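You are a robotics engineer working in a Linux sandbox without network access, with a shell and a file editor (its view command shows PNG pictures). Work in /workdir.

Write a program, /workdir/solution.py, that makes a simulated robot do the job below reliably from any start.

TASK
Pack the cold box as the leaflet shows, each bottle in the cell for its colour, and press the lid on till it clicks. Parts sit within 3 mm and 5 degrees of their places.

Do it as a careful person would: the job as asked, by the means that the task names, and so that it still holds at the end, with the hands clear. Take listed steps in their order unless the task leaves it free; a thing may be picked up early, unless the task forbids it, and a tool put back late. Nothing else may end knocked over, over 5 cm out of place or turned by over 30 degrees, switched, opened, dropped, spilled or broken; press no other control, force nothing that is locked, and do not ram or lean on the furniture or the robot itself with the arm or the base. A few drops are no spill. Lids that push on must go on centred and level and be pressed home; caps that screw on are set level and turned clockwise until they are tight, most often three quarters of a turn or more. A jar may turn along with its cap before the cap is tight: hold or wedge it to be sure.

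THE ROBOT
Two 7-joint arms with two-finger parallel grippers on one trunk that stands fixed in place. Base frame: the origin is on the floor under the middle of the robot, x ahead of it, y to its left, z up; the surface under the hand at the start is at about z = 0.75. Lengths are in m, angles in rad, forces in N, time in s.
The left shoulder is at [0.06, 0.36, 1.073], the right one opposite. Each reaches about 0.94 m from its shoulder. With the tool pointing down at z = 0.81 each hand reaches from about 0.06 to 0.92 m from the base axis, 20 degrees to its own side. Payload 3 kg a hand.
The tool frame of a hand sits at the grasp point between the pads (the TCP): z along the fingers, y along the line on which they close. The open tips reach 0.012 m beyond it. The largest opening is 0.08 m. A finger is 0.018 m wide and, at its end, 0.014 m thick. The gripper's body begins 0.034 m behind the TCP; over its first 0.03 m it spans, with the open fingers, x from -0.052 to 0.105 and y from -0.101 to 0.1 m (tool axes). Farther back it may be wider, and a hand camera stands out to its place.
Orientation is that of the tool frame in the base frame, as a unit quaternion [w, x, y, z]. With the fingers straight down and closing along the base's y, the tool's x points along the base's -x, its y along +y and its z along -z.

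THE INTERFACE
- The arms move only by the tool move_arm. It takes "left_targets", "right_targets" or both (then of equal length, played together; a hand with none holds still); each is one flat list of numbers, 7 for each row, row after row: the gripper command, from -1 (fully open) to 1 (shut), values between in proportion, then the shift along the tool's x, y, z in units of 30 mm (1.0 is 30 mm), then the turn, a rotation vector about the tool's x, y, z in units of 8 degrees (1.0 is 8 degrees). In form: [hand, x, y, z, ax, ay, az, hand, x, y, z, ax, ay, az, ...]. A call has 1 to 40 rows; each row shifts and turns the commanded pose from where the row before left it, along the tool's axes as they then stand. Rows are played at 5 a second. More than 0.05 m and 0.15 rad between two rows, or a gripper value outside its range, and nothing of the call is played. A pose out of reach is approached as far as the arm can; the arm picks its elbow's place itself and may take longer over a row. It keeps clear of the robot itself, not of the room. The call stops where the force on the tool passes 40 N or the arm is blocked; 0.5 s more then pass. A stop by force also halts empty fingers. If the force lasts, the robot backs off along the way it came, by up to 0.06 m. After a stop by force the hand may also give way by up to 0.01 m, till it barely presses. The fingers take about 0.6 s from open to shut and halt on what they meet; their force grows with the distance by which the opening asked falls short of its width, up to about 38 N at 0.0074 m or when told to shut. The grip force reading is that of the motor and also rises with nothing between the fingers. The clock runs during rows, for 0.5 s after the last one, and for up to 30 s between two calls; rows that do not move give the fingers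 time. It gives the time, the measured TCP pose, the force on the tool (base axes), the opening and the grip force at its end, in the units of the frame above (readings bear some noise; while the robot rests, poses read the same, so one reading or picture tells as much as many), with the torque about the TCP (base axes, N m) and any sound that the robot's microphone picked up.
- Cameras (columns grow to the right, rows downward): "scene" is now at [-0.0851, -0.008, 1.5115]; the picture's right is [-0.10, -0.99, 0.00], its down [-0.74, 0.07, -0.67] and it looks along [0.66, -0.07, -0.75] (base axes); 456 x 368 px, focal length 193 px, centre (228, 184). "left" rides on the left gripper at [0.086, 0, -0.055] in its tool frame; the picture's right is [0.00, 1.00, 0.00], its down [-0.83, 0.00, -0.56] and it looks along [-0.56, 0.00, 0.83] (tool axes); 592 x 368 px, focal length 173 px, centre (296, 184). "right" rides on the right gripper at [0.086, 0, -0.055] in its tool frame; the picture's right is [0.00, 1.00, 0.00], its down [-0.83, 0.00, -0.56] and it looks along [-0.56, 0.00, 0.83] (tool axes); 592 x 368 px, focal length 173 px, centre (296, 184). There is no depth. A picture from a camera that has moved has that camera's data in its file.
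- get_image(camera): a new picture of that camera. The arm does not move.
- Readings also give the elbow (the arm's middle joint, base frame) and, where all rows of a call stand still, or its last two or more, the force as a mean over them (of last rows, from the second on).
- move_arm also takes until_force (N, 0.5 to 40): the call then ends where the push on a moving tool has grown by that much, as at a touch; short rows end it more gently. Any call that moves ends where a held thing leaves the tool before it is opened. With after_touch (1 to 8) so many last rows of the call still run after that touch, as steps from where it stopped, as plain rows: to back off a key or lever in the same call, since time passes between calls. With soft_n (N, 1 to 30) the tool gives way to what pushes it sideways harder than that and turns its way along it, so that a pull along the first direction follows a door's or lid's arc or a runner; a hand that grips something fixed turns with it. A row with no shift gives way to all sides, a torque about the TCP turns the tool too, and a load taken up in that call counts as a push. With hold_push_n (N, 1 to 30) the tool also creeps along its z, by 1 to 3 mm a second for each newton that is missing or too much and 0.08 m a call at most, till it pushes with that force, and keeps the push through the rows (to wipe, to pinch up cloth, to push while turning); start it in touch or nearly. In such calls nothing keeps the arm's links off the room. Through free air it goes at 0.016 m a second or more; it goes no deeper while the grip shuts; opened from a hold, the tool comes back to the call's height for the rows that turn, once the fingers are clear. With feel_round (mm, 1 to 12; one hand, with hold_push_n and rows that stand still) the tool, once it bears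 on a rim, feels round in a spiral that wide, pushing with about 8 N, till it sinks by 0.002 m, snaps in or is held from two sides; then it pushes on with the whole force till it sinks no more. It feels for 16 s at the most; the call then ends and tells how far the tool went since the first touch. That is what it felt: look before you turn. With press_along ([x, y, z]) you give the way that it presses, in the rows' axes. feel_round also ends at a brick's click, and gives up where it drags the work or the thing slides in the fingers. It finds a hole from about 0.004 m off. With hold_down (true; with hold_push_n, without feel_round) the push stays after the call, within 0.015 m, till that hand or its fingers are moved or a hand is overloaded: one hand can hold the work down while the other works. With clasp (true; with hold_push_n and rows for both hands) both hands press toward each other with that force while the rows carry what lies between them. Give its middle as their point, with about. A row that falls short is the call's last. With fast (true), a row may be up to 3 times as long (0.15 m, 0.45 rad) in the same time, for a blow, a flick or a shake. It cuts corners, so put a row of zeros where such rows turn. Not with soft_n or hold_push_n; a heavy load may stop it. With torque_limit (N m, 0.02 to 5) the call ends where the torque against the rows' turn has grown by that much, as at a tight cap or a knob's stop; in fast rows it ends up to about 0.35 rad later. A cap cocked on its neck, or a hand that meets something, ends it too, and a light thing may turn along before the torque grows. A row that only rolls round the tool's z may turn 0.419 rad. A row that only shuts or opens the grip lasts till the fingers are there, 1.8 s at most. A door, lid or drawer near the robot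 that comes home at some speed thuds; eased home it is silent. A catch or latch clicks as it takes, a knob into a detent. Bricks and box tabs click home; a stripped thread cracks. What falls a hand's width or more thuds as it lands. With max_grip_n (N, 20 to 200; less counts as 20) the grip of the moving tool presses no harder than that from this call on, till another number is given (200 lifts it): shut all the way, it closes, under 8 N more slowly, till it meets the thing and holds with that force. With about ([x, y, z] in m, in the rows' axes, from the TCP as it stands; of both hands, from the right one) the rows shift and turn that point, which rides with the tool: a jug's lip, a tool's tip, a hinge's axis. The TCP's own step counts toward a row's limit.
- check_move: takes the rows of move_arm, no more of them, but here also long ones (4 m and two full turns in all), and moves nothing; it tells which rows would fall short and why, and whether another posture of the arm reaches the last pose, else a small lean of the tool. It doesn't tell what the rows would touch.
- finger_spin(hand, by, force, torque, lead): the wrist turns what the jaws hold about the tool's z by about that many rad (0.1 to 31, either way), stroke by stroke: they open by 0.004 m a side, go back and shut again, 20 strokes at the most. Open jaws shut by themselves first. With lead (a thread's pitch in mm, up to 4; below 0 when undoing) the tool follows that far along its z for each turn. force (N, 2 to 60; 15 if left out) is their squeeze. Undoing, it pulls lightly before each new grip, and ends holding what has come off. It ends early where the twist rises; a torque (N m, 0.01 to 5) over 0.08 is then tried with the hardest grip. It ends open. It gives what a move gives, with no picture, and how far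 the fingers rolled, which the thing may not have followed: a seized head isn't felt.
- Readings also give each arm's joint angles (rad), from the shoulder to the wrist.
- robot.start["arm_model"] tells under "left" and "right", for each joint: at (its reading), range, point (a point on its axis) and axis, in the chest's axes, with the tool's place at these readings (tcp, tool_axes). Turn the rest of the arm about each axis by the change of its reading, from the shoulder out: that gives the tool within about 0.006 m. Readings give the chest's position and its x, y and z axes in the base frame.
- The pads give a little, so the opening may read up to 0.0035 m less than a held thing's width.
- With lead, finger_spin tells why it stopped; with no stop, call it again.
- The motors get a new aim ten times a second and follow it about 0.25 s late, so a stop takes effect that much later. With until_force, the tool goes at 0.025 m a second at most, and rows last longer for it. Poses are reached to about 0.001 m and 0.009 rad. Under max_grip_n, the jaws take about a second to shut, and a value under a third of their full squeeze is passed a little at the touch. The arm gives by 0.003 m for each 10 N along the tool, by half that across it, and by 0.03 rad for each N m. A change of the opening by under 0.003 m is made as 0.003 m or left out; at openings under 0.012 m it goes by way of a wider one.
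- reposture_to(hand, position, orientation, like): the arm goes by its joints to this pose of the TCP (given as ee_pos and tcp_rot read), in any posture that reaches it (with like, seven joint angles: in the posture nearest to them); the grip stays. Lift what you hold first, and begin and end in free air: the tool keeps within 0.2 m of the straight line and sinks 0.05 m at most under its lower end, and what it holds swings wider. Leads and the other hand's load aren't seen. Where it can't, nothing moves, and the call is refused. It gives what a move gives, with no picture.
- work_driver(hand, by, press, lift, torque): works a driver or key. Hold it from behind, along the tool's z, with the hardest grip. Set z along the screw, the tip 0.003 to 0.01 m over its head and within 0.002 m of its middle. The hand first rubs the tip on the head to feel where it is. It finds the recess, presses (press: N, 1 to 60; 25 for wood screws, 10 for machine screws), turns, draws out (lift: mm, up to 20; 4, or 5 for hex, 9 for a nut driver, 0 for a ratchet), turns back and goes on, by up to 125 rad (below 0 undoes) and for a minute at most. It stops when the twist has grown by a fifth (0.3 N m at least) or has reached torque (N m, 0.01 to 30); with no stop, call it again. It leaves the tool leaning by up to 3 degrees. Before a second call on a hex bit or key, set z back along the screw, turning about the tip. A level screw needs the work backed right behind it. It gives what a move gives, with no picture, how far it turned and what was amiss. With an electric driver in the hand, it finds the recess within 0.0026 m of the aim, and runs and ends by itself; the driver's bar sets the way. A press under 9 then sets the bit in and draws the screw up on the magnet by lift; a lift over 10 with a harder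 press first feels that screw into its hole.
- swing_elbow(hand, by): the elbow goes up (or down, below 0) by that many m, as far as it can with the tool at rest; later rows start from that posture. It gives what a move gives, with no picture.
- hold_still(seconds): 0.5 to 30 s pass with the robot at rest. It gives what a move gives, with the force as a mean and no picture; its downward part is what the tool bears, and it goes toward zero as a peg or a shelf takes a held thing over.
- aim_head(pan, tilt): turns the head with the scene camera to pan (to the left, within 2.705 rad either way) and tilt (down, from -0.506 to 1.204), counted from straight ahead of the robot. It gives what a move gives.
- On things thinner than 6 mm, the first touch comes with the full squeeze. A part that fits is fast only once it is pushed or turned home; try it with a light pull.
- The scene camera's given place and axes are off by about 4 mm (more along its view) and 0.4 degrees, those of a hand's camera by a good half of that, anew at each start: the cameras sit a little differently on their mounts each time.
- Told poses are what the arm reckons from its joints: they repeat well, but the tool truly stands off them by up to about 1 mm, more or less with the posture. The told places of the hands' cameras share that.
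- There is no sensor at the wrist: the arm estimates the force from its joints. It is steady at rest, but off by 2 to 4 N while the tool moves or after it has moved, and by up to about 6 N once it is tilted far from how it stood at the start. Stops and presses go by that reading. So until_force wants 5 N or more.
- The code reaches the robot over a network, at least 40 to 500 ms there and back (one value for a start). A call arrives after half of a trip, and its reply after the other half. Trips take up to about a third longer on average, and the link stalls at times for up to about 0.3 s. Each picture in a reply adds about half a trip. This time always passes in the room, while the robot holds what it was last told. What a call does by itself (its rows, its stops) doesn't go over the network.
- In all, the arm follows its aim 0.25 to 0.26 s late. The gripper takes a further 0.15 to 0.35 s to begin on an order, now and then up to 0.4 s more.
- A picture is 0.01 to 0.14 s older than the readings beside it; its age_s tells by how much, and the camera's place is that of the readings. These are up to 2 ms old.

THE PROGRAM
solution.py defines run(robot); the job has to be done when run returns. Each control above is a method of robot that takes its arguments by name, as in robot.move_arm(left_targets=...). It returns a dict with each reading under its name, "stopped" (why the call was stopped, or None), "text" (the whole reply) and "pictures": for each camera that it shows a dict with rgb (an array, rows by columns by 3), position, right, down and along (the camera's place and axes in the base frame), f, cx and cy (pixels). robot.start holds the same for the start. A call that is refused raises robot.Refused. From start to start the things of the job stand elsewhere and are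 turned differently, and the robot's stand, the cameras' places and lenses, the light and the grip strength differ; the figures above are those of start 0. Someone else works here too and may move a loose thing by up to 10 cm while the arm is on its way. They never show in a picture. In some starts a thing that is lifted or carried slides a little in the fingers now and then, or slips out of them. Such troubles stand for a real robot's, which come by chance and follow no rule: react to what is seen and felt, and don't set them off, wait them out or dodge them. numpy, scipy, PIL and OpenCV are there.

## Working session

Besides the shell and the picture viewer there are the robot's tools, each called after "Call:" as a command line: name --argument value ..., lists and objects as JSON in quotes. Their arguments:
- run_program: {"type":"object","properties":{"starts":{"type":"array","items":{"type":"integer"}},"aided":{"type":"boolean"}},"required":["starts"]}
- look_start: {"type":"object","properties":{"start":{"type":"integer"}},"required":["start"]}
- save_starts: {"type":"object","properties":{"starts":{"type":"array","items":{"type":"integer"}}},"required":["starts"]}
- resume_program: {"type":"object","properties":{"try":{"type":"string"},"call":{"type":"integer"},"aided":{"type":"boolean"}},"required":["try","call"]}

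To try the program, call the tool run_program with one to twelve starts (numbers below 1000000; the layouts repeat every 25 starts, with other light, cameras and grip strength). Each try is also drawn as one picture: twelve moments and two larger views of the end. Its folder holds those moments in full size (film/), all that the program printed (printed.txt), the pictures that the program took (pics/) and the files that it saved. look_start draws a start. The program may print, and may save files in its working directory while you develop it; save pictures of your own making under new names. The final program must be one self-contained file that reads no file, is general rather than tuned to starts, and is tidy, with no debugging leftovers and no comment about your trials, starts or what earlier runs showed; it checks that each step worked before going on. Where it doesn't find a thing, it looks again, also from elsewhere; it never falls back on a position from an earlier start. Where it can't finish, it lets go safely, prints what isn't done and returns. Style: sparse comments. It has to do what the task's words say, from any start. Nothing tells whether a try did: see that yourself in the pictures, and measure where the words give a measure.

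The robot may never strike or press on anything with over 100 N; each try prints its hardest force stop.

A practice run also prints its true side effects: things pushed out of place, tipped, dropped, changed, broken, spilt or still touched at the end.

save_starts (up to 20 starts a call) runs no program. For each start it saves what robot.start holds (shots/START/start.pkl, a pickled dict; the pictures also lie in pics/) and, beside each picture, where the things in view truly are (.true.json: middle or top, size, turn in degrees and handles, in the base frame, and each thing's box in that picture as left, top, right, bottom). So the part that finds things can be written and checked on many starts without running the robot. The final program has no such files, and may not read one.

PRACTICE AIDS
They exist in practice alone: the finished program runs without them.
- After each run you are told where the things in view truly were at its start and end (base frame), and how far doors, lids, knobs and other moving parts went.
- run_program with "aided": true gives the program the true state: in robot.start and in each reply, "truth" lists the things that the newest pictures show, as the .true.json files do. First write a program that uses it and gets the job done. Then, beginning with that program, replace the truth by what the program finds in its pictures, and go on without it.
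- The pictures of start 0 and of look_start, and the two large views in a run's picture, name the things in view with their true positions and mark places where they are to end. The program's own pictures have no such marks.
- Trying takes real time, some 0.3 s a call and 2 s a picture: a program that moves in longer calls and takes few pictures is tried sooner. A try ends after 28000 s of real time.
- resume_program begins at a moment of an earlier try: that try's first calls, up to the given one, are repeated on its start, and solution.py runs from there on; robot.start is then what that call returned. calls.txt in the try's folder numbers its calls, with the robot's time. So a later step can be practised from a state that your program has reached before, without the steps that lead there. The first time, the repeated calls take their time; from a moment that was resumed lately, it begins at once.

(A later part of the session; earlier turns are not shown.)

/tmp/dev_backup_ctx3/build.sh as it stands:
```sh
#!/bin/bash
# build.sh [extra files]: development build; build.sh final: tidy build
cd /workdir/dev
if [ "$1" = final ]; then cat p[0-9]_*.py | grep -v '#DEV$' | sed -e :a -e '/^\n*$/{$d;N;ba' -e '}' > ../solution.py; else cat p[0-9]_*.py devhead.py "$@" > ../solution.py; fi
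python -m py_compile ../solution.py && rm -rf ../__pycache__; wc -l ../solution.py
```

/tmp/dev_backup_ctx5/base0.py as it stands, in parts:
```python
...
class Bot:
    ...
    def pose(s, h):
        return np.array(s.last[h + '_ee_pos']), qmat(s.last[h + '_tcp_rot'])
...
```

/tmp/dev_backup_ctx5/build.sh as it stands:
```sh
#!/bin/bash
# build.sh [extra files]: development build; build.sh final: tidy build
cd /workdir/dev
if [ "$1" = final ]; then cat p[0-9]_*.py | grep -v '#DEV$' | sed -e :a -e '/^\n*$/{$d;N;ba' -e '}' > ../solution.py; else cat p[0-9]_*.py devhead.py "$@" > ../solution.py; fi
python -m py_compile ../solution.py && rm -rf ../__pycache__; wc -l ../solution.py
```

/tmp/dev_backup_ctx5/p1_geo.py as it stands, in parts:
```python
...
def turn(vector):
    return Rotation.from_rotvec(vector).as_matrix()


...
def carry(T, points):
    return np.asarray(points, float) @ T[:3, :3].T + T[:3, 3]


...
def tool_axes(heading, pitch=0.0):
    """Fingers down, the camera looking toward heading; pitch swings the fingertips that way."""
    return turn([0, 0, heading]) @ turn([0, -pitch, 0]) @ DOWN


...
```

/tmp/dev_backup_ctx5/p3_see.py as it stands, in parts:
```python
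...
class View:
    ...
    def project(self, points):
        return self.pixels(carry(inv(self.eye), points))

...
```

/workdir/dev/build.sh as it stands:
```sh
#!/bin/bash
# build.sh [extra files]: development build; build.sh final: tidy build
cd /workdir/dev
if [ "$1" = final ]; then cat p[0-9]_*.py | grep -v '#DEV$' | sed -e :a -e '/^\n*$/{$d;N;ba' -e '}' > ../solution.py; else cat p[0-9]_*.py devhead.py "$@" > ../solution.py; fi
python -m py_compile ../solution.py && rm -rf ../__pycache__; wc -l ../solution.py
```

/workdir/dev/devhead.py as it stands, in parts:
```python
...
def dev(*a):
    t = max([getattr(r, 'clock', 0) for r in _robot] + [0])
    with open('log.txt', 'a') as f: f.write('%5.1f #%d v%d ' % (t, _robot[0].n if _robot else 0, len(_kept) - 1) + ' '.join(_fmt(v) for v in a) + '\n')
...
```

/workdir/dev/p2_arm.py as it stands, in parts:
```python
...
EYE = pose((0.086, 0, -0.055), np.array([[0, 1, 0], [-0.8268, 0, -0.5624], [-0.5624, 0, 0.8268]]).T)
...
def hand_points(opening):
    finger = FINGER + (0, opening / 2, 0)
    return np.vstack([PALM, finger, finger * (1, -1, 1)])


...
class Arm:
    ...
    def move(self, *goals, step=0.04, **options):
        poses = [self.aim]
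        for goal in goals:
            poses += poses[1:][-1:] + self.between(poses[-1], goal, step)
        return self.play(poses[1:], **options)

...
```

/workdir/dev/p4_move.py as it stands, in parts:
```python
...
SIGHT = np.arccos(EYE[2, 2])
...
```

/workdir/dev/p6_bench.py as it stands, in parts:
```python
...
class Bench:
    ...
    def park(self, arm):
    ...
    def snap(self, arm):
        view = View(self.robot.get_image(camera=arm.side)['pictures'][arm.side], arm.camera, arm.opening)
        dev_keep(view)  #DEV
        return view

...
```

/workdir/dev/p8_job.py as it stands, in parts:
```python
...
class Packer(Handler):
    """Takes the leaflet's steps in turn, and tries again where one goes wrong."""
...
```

View /workdir/v/a.png

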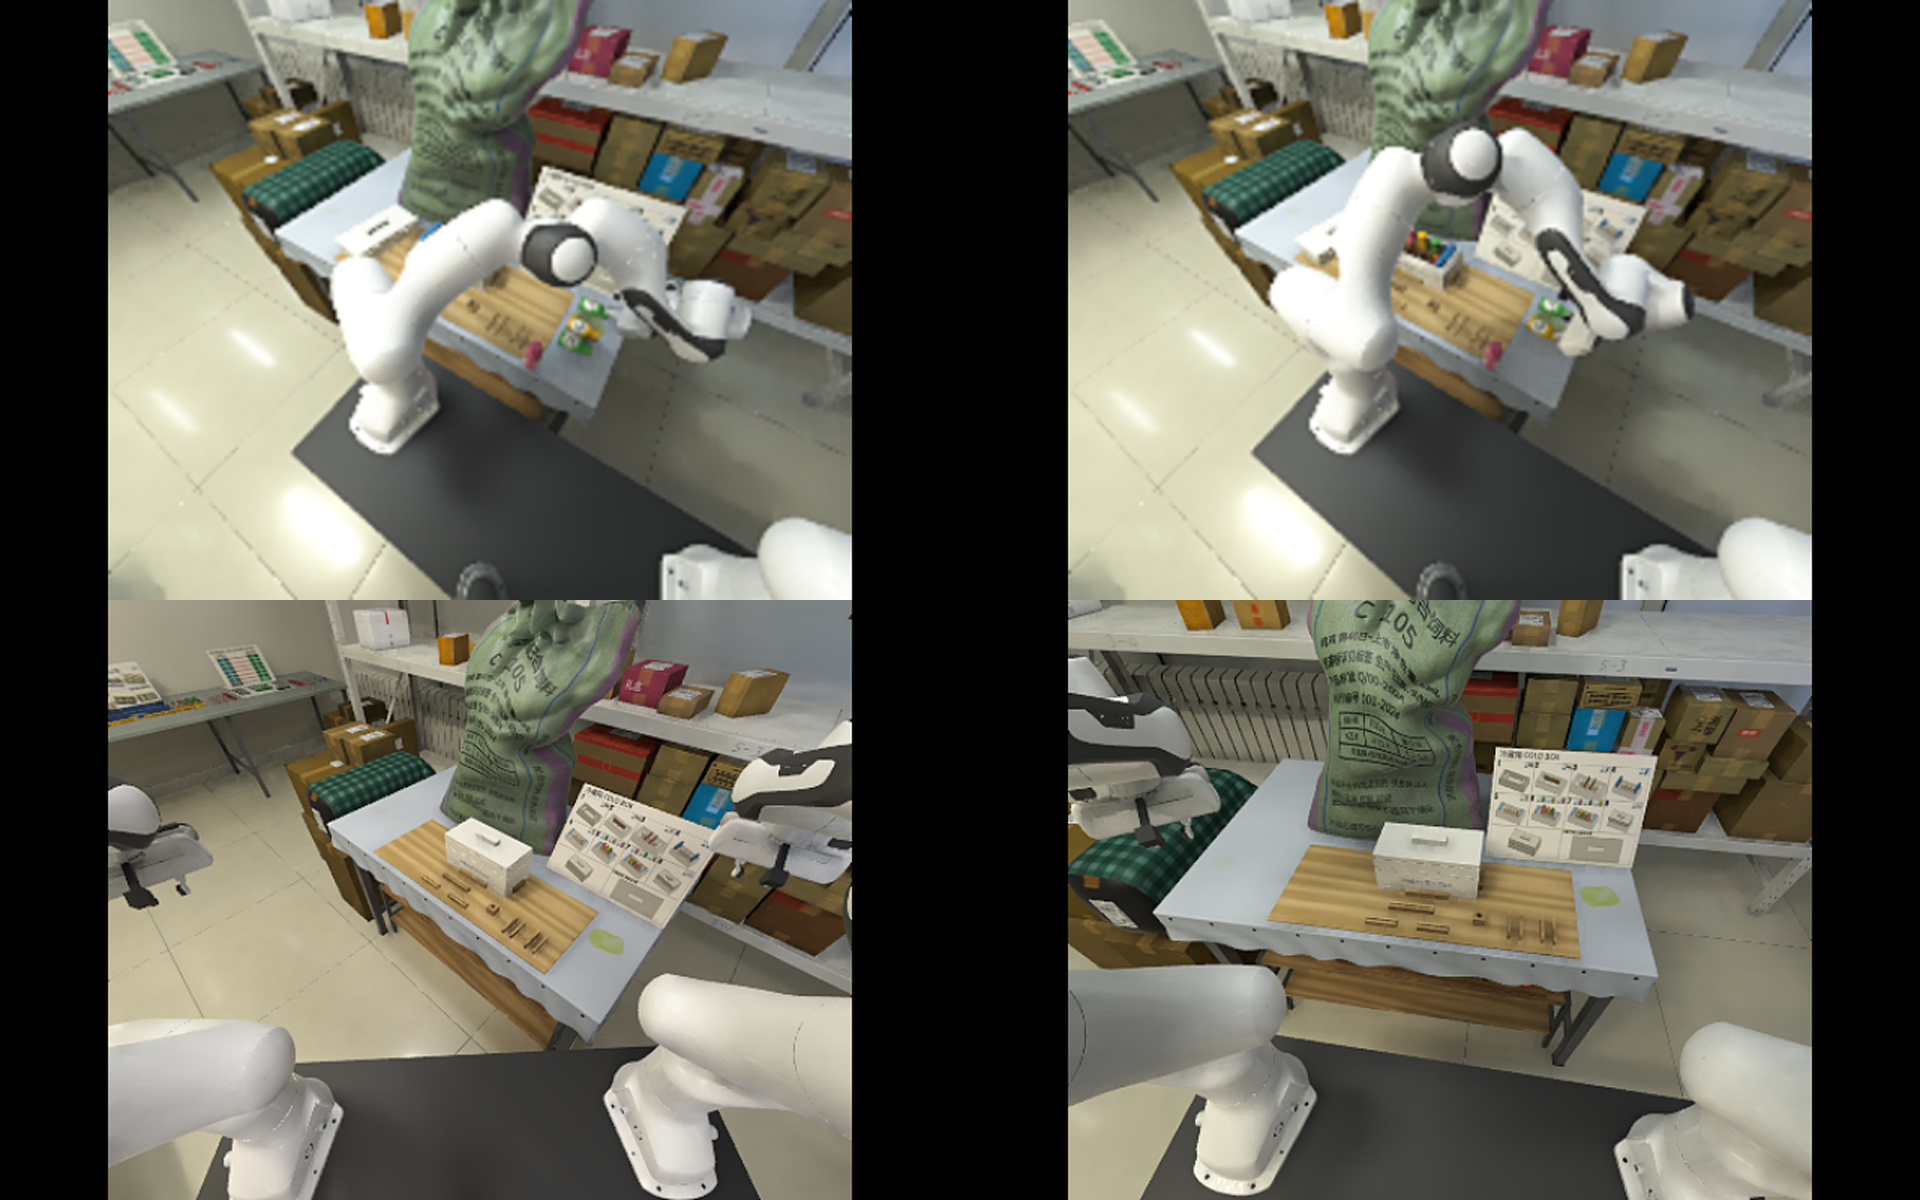

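```bash
cd /workdir/dev; python - <<'E'
import cv2,numpy as np
a=cv2.imread('/workdir/runs/025_start31/film/11_656s.png'); b=cv2.imread('/workdir/runs/025_start35/film/11_616s.png')
c=[a[90:220,450:570],a[110:240,70:190],b[50:180,70:190]]
cv2.imwrite('/workdir/v/a.png',np.hstack([cv2.resize(i,None,fx=4,fy=4,interpolation=cv2.INTER_CUBIC) for i in c]))
E
```

```text
(no output)
```

View /workdir/v/a.png

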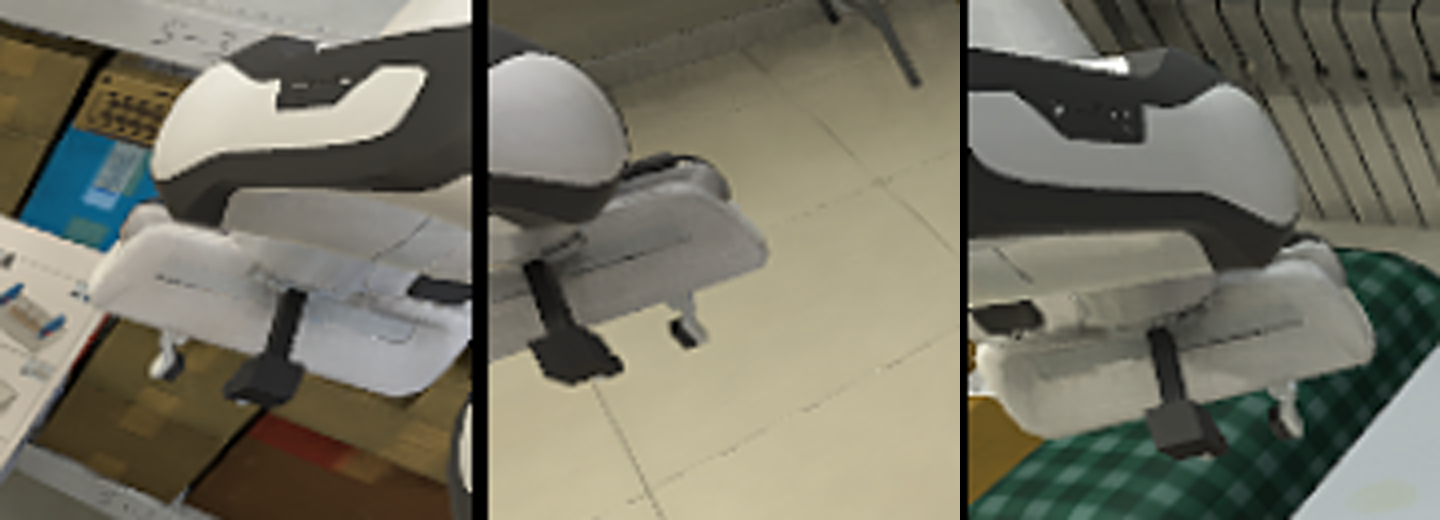

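```bash
cd /workdir/dev; cat > e9.py <<'E'

def _work(self):
    L,R=self.arms
    P=np.array([0.5,0.14,1.15])
    L.move(pose(P,tool_axes(-np.pi/2)))
    for k,(d,h,s) in enumerate(((0.27,np.pi/2,1.35),(0.27,0.75,1.3))):
        sight=turn([0,0,h])@(np.sin(s),0,-np.cos(s)); ax=tool_axes(h,s-SIGHT-0.45)
        dev(R.move(pose(P+(0,0,.05)-d*sight-ax@EYE[:3,3],ax)))
        v=self.snap(R)
        im=cv2.resize(np.clip(v.rgb[...,::-1],0,255).astype(np.uint8),None,fx=5,fy=5,interpolation=cv2.INTER_CUBIC)
        px=v.project(carry(L.at,np.vstack([hand_points(.08),[(-.052,y,z) for y in (-.05,0,.05) for z in (-.034,-.064)]])))*5
        for i,p in enumerate(px): cv2.circle(im,(int(p[0]),int(p[1])),1 if i<len(px)-6 else 3,(0,0,255) if i<len(px)-6 else (0,255,0),-1)
        lo=np.maximum(px.min(0)-60,0).astype(int); hi=(px.max(0)+60).astype(int)
        cv2.imwrite('hand%d.png'%k,im[lo[1]:hi[1],lo[0]:hi[0]][::-1,::-1])
Packer.work = _work
Packer.withdraw = lambda s, a: None
E
./build.sh e9.py
```

```text
1983 ../solution.py
```

Call:
run_program --starts '[26]' --aided true

```text
start 26: the program ran to its end; ended at 7 s after 5 calls; force stops 2, the hardest at 45 N; side effects: none; picture: runs/026_start26/film.png
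truly, at the start (base frame, m): long divider middle [0.421, 0.48, 0.787], turned -90.0 degrees; short divider middle [0.365, 0.545, 0.787], turned -90.0 degrees; short divider middle [0.365, 0.415, 0.787], turned -90.0 degrees; ice pack middle [0.398, 0.215, 0.802], turned -90.0 degrees; ice pack middle [0.398, 0.135, 0.802], turned -90.0 degrees; pink yoghurt bottle middle [0.603, 0.009, 0.796], turned -171.0 degrees; yellow yoghurt bottle middle [0.569, 0.172, 0.805], turned 2.0 degrees; green yoghurt bottle middle [0.493, 0.198, 0.805], turned -84.0 degrees; yellow yoghurt bottle middle [0.586, 0.25, 0.805], turned -90.0 degrees; green yoghurt bottle middle [0.586, 0.1, 0.805], turned -90.0 degrees; pink yoghurt bottle middle [0.419, 0.062, 0.805], turned 99.0 degrees; temperature logger middle [0.408, 0.305, 0.803], turned -90.0 degrees; cold box lid middle [0.468, 0.782, 0.795], turned 94.0 degrees; cold box middle [0.545, 0.45, 0.801], turned -90.0 degrees; packing board middle [0.483, 0.45, 0.767], turned -90.0 degrees; cold box leaflet middle [0.78, 0.102, 0.883], turned -90.0 degrees
truly, at the end (base frame, m): long divider middle [0.421, 0.48, 0.787], turned -90.0 degrees; short divider middle [0.365, 0.545, 0.787], turned -90.0 degrees; short divider middle [0.365, 0.415, 0.787], turned -90.0 degrees; ice pack middle [0.398, 0.215, 0.802], turned -90.0 degrees; ice pack middle [0.398, 0.135, 0.802], turned -90.0 degrees; pink yoghurt bottle middle [0.603, 0.009, 0.796], turned -171.0 degrees; yellow yoghurt bottle middle [0.569, 0.172, 0.805], turned 2.0 degrees; green yoghurt bottle middle [0.493, 0.198, 0.805], turned -84.0 degrees; yellow yoghurt bottle middle [0.586, 0.25, 0.805], turned -90.0 degrees; green yoghurt bottle middle [0.586, 0.1, 0.805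], turned -90.0 degrees; pink yoghurt bottle middle [0.419, 0.062, 0.805], turned 99.0 degrees; temperature logger middle [0.408, 0.305, 0.803], turned -90.0 degrees; cold box lid middle [0.468, 0.782, 0.795], turned 94.0 degrees; cold box leaflet middle [0.78, 0.102, 0.883], turned -90.0 degrees
The box is packed and shut.
```

```bash
cd /workdir/runs/026_start26; cat log.txt | cut -c1-200; python -c "
import cv2,numpy as np
a=[cv2.imread('hand%d.png'%k) for k in (0,1)]; h=max(i.shape[0] for i in a)
cv2.imwrite('/workdir/v/a.png',np.hstack([np.pad(i,((0,h-i.shape[0]),(0,0),(0,0))) for i in a]))"
```

```text
  4.5 #1 v-1 KEY left joints allow a turn about the tool's z of [0.0, -0.349]
  5.6 #2 v-1 STOP stopped in row 3 (left hand): the force on the tool passed its limit at 40 N (the readings are from after the stop) (hand on the other arm); the commanded pose is now the measured on
  5.6 #2 v-1 KEY right joints allow a turn about the tool's z of [1.571, -4.189]
  5.6 #2 v-1 KEY stops so far 1, the hardest at 40 N
  5.6 #2 v-1 stopped in row 3 (left hand): the force on the tool passed its limit at 40 N (the readings are from after the stop) (hand on the other arm); the commanded pose is now the measured one
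  5.6 #3 v-1 KEY taken 
  7.2 #4 v0 STOP stopped in row 3 (left hand): the force on the tool passed its limit at 45 N (the readings are from after the stop) (hand on the other arm); the commanded pose is now the measured one
  7.2 #4 v0 stopped in row 3 (left hand): the force on the tool passed its limit at 45 N (the readings are from after the stop) (hand on the other arm); the commanded pose is now the measured one
  7.2 #5 v1 DONE
```

```bash
cd /workdir/dev; cat > e9.py <<'E'

def _work(self):
    L,R=self.arms
    dev(L.at[:3,3]*100,R.at[:3,3]*100)
    self.park(R); self.park(L)
    P=np.array([0.52,0.2,1.15])
    L.move(pose(P,tool_axes(-np.pi/2)))
    for k,(d,h,s) in enumerate(((0.33,np.pi/2,1.45),(0.33,2.3,1.45))):
        sight=turn([0,0,h])@(np.sin(s),0,-np.cos(s)); ax=tool_axes(h,s-SIGHT-0.45)
        dev(R.move(pose(P+(0,0,.05)-d*sight-ax@EYE[:3,3],ax)))
        v=self.snap(R)
        im=cv2.resize(np.clip(v.rgb[...,::-1],0,255).astype(np.uint8),None,fx=6,fy=6,interpolation=cv2.INTER_CUBIC)
        px=v.project(carry(L.at,np.vstack([hand_points(.08),[(-.052,y,z) for y in (-.05,0,.05) for z in (-.034,-.064)]])))*6
        for i,p in enumerate(px): cv2.circle(im,(int(p[0]),int(p[1])),1 if i<len(px)-6 else 3,(0,0,255) if i<len(px)-6 else (0,255,0),-1)
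        lo=np.maximum(px.min(0)-60,0).astype(int); hi=(px.max(0)+60).astype(int)
        cv2.imwrite('hand%d.png'%k,im[lo[1]:hi[1],lo[0]:hi[0]][::-1,::-1])
Packer.work = _work
Packer.withdraw = lambda s, a: None
E
./build.sh e9.py
```

```text
1985 ../solution.py
```

Call:
run_program --starts '[25]' --aided true

```text
start 25: the program ran to its end; ended at 18 s after 7 calls; force stops 0; side effects: none; picture: runs/027_start25/film.png
truly, at the start (base frame, m): long divider middle [0.672, 0.148, 0.787], turned -135.0 degrees; short divider middle [0.679, 0.233, 0.787], turned -135.0 degrees; short divider middle [0.587, 0.142, 0.787], turned -135.0 degrees; ice pack middle [0.469, -0.023, 0.802], turned -135.0 degrees; ice pack middle [0.412, -0.08, 0.802], turned -135.0 degrees; pink yoghurt bottle middle [0.531, -0.285, 0.805], turned 46.0 degrees; yellow yoghurt bottle middle [0.392, -0.272, 0.771], turned -47.0 degrees; green yoghurt bottle middle [0.621, -0.109, 0.805], turned -3.0 degrees; yellow yoghurt bottle middle [0.62, -0.269, 0.796], turned -132.0 degrees; green yoghurt bottle middle [0.417, -0.336, 0.796], turned 30.0 degrees; pink yoghurt bottle middle [0.518, -0.129, 0.805], turned -135.0 degrees; temperature logger middle [0.54, 0.033, 0.803], turned -135.0 degrees; cold box lid middle [0.953, 0.33, 0.795], turned 4.0 degrees; cold box leaflet middle [0.659, -0.373, 0.883], turned -135.0 degrees; packing board middle [0.695, 0.083, 0.767], turned -135.0 degrees; cold box middle [0.739, 0.039, 0.801], turned -135.0 degrees
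truly, at the end (base frame, m): long divider middle [0.672, 0.148, 0.787], turned -135.0 degrees; short divider middle [0.679, 0.233, 0.787], turned -135.0 degrees; short divider middle [0.587, 0.142, 0.787], turned -135.0 degrees; ice pack middle [0.469, -0.023, 0.802], turned -135.0 degrees; ice pack middle [0.412, -0.08, 0.802], turned -135.0 degrees; pink yoghurt bottle middle [0.531, -0.285, 0.805], turned 46.0 degrees; yellow yoghurt bottle middle [0.392, -0.272, 0.771], turned -47.0 degrees; green yoghurt bottle middle [0.621, -0.109, 0.805], turned -3.0 degrees; yellow yoghurt bottle middle [0.62, -0.269, 0.796], turned -132.0 degrees; green yoghurt bottle middle [0.417, -0.336, 0.796], turned 30.0 degrees; pink yoghurt bottle middle [0.518, -0.129, 0.805], turned -135.0 degrees; temperature logger middle [0.54, 0.033, 0.803], turned -135.0 degrees; cold box lid middle [0.953, 0.33, 0.795], turned 4.0 degrees; woven sack middle [1.023, -0.096, 1.122]; cold box middle [0.739, 0.039, 0.801], turned -135.0 degrees; packing board middle [0.695, 0.083, 0.767], turned -135.0 degrees
The box is packed and shut.
```

```bash
cd /workdir/runs/027_start25; cat log.txt | cut -c1-200; head -3 ../026_start26/calls.txt; python -c "
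import cv2,numpy as np
a=[cv2.imread('hand%d.png'%k) for k in (0,1)]; h=max(i.shape[0] for i in a)
cv2.imwrite('/workdir/v/a.png',np.hstack([np.pad(i,((0,h-i.shape[0]),(0,0),(0,0))) for i in a]))"
```

```text
  0.0 #0 v-1 [53.0 15.4 111.7] [56.9 -26.4 105.0]
  2.6 #1 v-1 KEY right joints allow a turn about the tool's z of [2.967, -4.538]
  5.6 #2 v-1 KEY left joints allow a turn about the tool's z of [4.538, -2.967]
 14.9 #4 v-1 None
 14.9 #5 v-1 KEY taken 
 17.4 #6 v0 REACH ['left_joint angles: [0.585, -0.237, -0.227, 2.124, -0.054, 1.25, -1.192]', 'right_joint angles: [0.431, 0.834, 0.051, 0.438, 0.372, 1.925, -1.641]', 'right hand out of reach, approa
 17.4 #6 v0 KEY right hand out of reach, approached as far as the arm can row 8 (row 8: the arm is stretched; short by 0.017 m and 0.07 rad)
 17.4 #6 v0 out of reach
 17.4 #7 v1 DONE
1 4.5 s move_arm
2 5.6 s move_arm
3 5.8 s get_image
```

View /workdir/v/a.png

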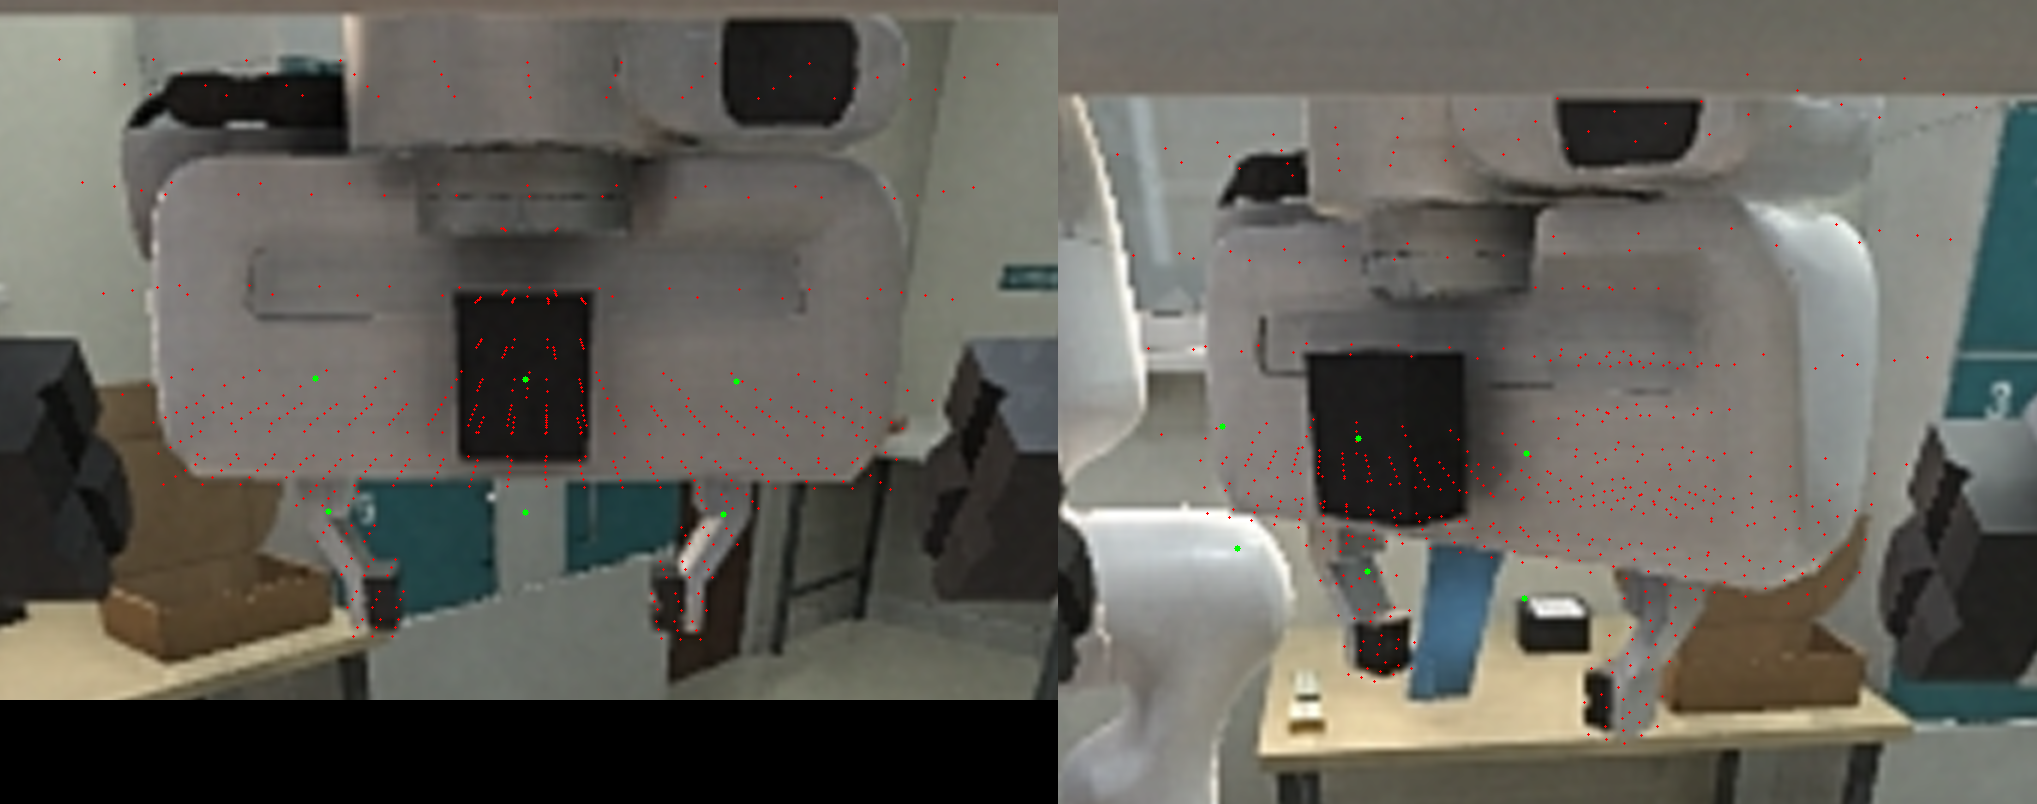

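```bash
cd /workdir/dev; ls -la; wc -l p[0-9]_*.py; cat build.sh
```

```text
total 276
drwxr-xr-x 2 agent agent  4096 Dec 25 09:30 .
drwxr-xr-x 8 agent agent  4096 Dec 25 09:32 ..
-rw-r--r-- 1 agent agent  2501 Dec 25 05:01 base0.py
-rwxr-xr-x 1 agent agent   359 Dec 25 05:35 build.sh
-rw-r--r-- 1 agent agent  4734 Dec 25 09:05 devhead.py
-rw-r--r-- 1 agent agent  1655 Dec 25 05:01 e1.py
-rw-r--r-- 1 agent agent  2147 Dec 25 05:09 e2.py
-rw-r--r-- 1 agent agent  1887 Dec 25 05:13 e3.py
-rw-r--r-- 1 agent agent  1063 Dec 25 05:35 e4.py
-rw-r--r-- 1 agent agent   522 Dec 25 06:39 e5.py
-rw-r--r-- 1 agent agent  1624 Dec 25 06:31 e6.py
-rw-r--r-- 1 agent agent   202 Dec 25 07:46 e7.py
-rw-r--r-- 1 agent agent  1606 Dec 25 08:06 e8.py
-rw-r--r-- 1 agent agent  1009 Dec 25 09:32 e9.py
-rw-r--r-- 1 agent agent  3617 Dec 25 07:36 lab.py
-rwxr-xr-x 1 agent agent   173 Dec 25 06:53 lg.sh
-rw-r--r-- 1 agent agent  1546 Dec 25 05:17 m1.py
-rw-r--r-- 1 agent agent  2665 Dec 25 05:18 m2.py
-rw-r--r-- 1 agent agent  5466 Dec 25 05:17 meas.py
-rw-r--r-- 1 agent agent   736 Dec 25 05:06 mont.py
-rw-r--r-- 1 agent agent   626 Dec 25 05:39 mv.py
-rw-r--r-- 1 agent agent 13282 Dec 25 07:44 p1_geo.py
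-rw-r--r-- 1 agent agent  9498 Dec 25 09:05 p2_arm.py
-rw-r--r-- 1 agent agent 14852 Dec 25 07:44 p3_see.py
-rw-r--r-- 1 agent agent 10572 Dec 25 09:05 p4_move.py
-rw-r--r-- 1 agent agent 13295 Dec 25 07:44 p5_find.py
-rw-r--r-- 1 agent agent  9309 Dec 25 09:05 p6_bench.py
-rw-r--r-- 1 agent agent 12457 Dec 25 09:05 p7_hand.py
-rw-r--r-- 1 agent agent 10079 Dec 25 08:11 p8_job.py
-rw-r--r-- 1 agent agent   538 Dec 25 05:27 t0.py
-rw-r--r-- 1 agent agent  1122 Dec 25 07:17 t1.py
-rw-r--r-- 1 agent agent   934 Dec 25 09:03 t10.py
-rw-r--r-- 1 agent agent  1558 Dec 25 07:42 t11.py
-rw-r--r-- 1 agent agent   657 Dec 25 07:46 t12.py
-rw-r--r-- 1 agent agent  1164 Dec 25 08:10 t13.py
-rw-r--r-- 1 agent agent   566 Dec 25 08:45 t14.py
-rw-r--r-- 1 agent agent   414 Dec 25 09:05 t15.py
-rw-r--r-- 1 agent agent   878 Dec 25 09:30 t16.py
-rw-r--r-- 1 agent agent  2134 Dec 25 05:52 t2.py
-rw-r--r-- 1 agent agent   346 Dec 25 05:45 t3.py
-rw-r--r-- 1 agent agent   621 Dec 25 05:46 t4.py
-rw-r--r-- 1 agent agent   446 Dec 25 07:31 t5.py
-rw-r--r-- 1 agent agent   568 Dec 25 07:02 t6.py
-rw-r--r-- 1 agent agent   417 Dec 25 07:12 t7.py
-rw-r--r-- 1 agent agent  1749 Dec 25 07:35 t8.py
-rw-r--r-- 1 agent agent   877 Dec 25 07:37 t9.py
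-rw-r--r-- 1 agent agent  1233 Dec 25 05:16 util.py
  347 p1_geo.py
  186 p2_arm.py
  276 p3_see.py
  201 p4_move.py
  244 p5_find.py
  194 p6_bench.py
  239 p7_hand.py
  204 p8_job.py
 1891 total
#!/bin/bash
# build.sh [extra files]: development build; build.sh final: tidy build
cd /workdir/dev
if [ "$1" = final ]; then cat p[0-9]_*.py | grep -v '#DEV$' | sed -e :a -e '/^\n*$/{$d;N;ba' -e '}' > ../solution.py; else cat p[0-9]_*.py devhead.py "$@" > ../solution.py; fi
python -m py_compile ../solution.py && rm -rf ../__pycache__; wc -l ../solution.py
```

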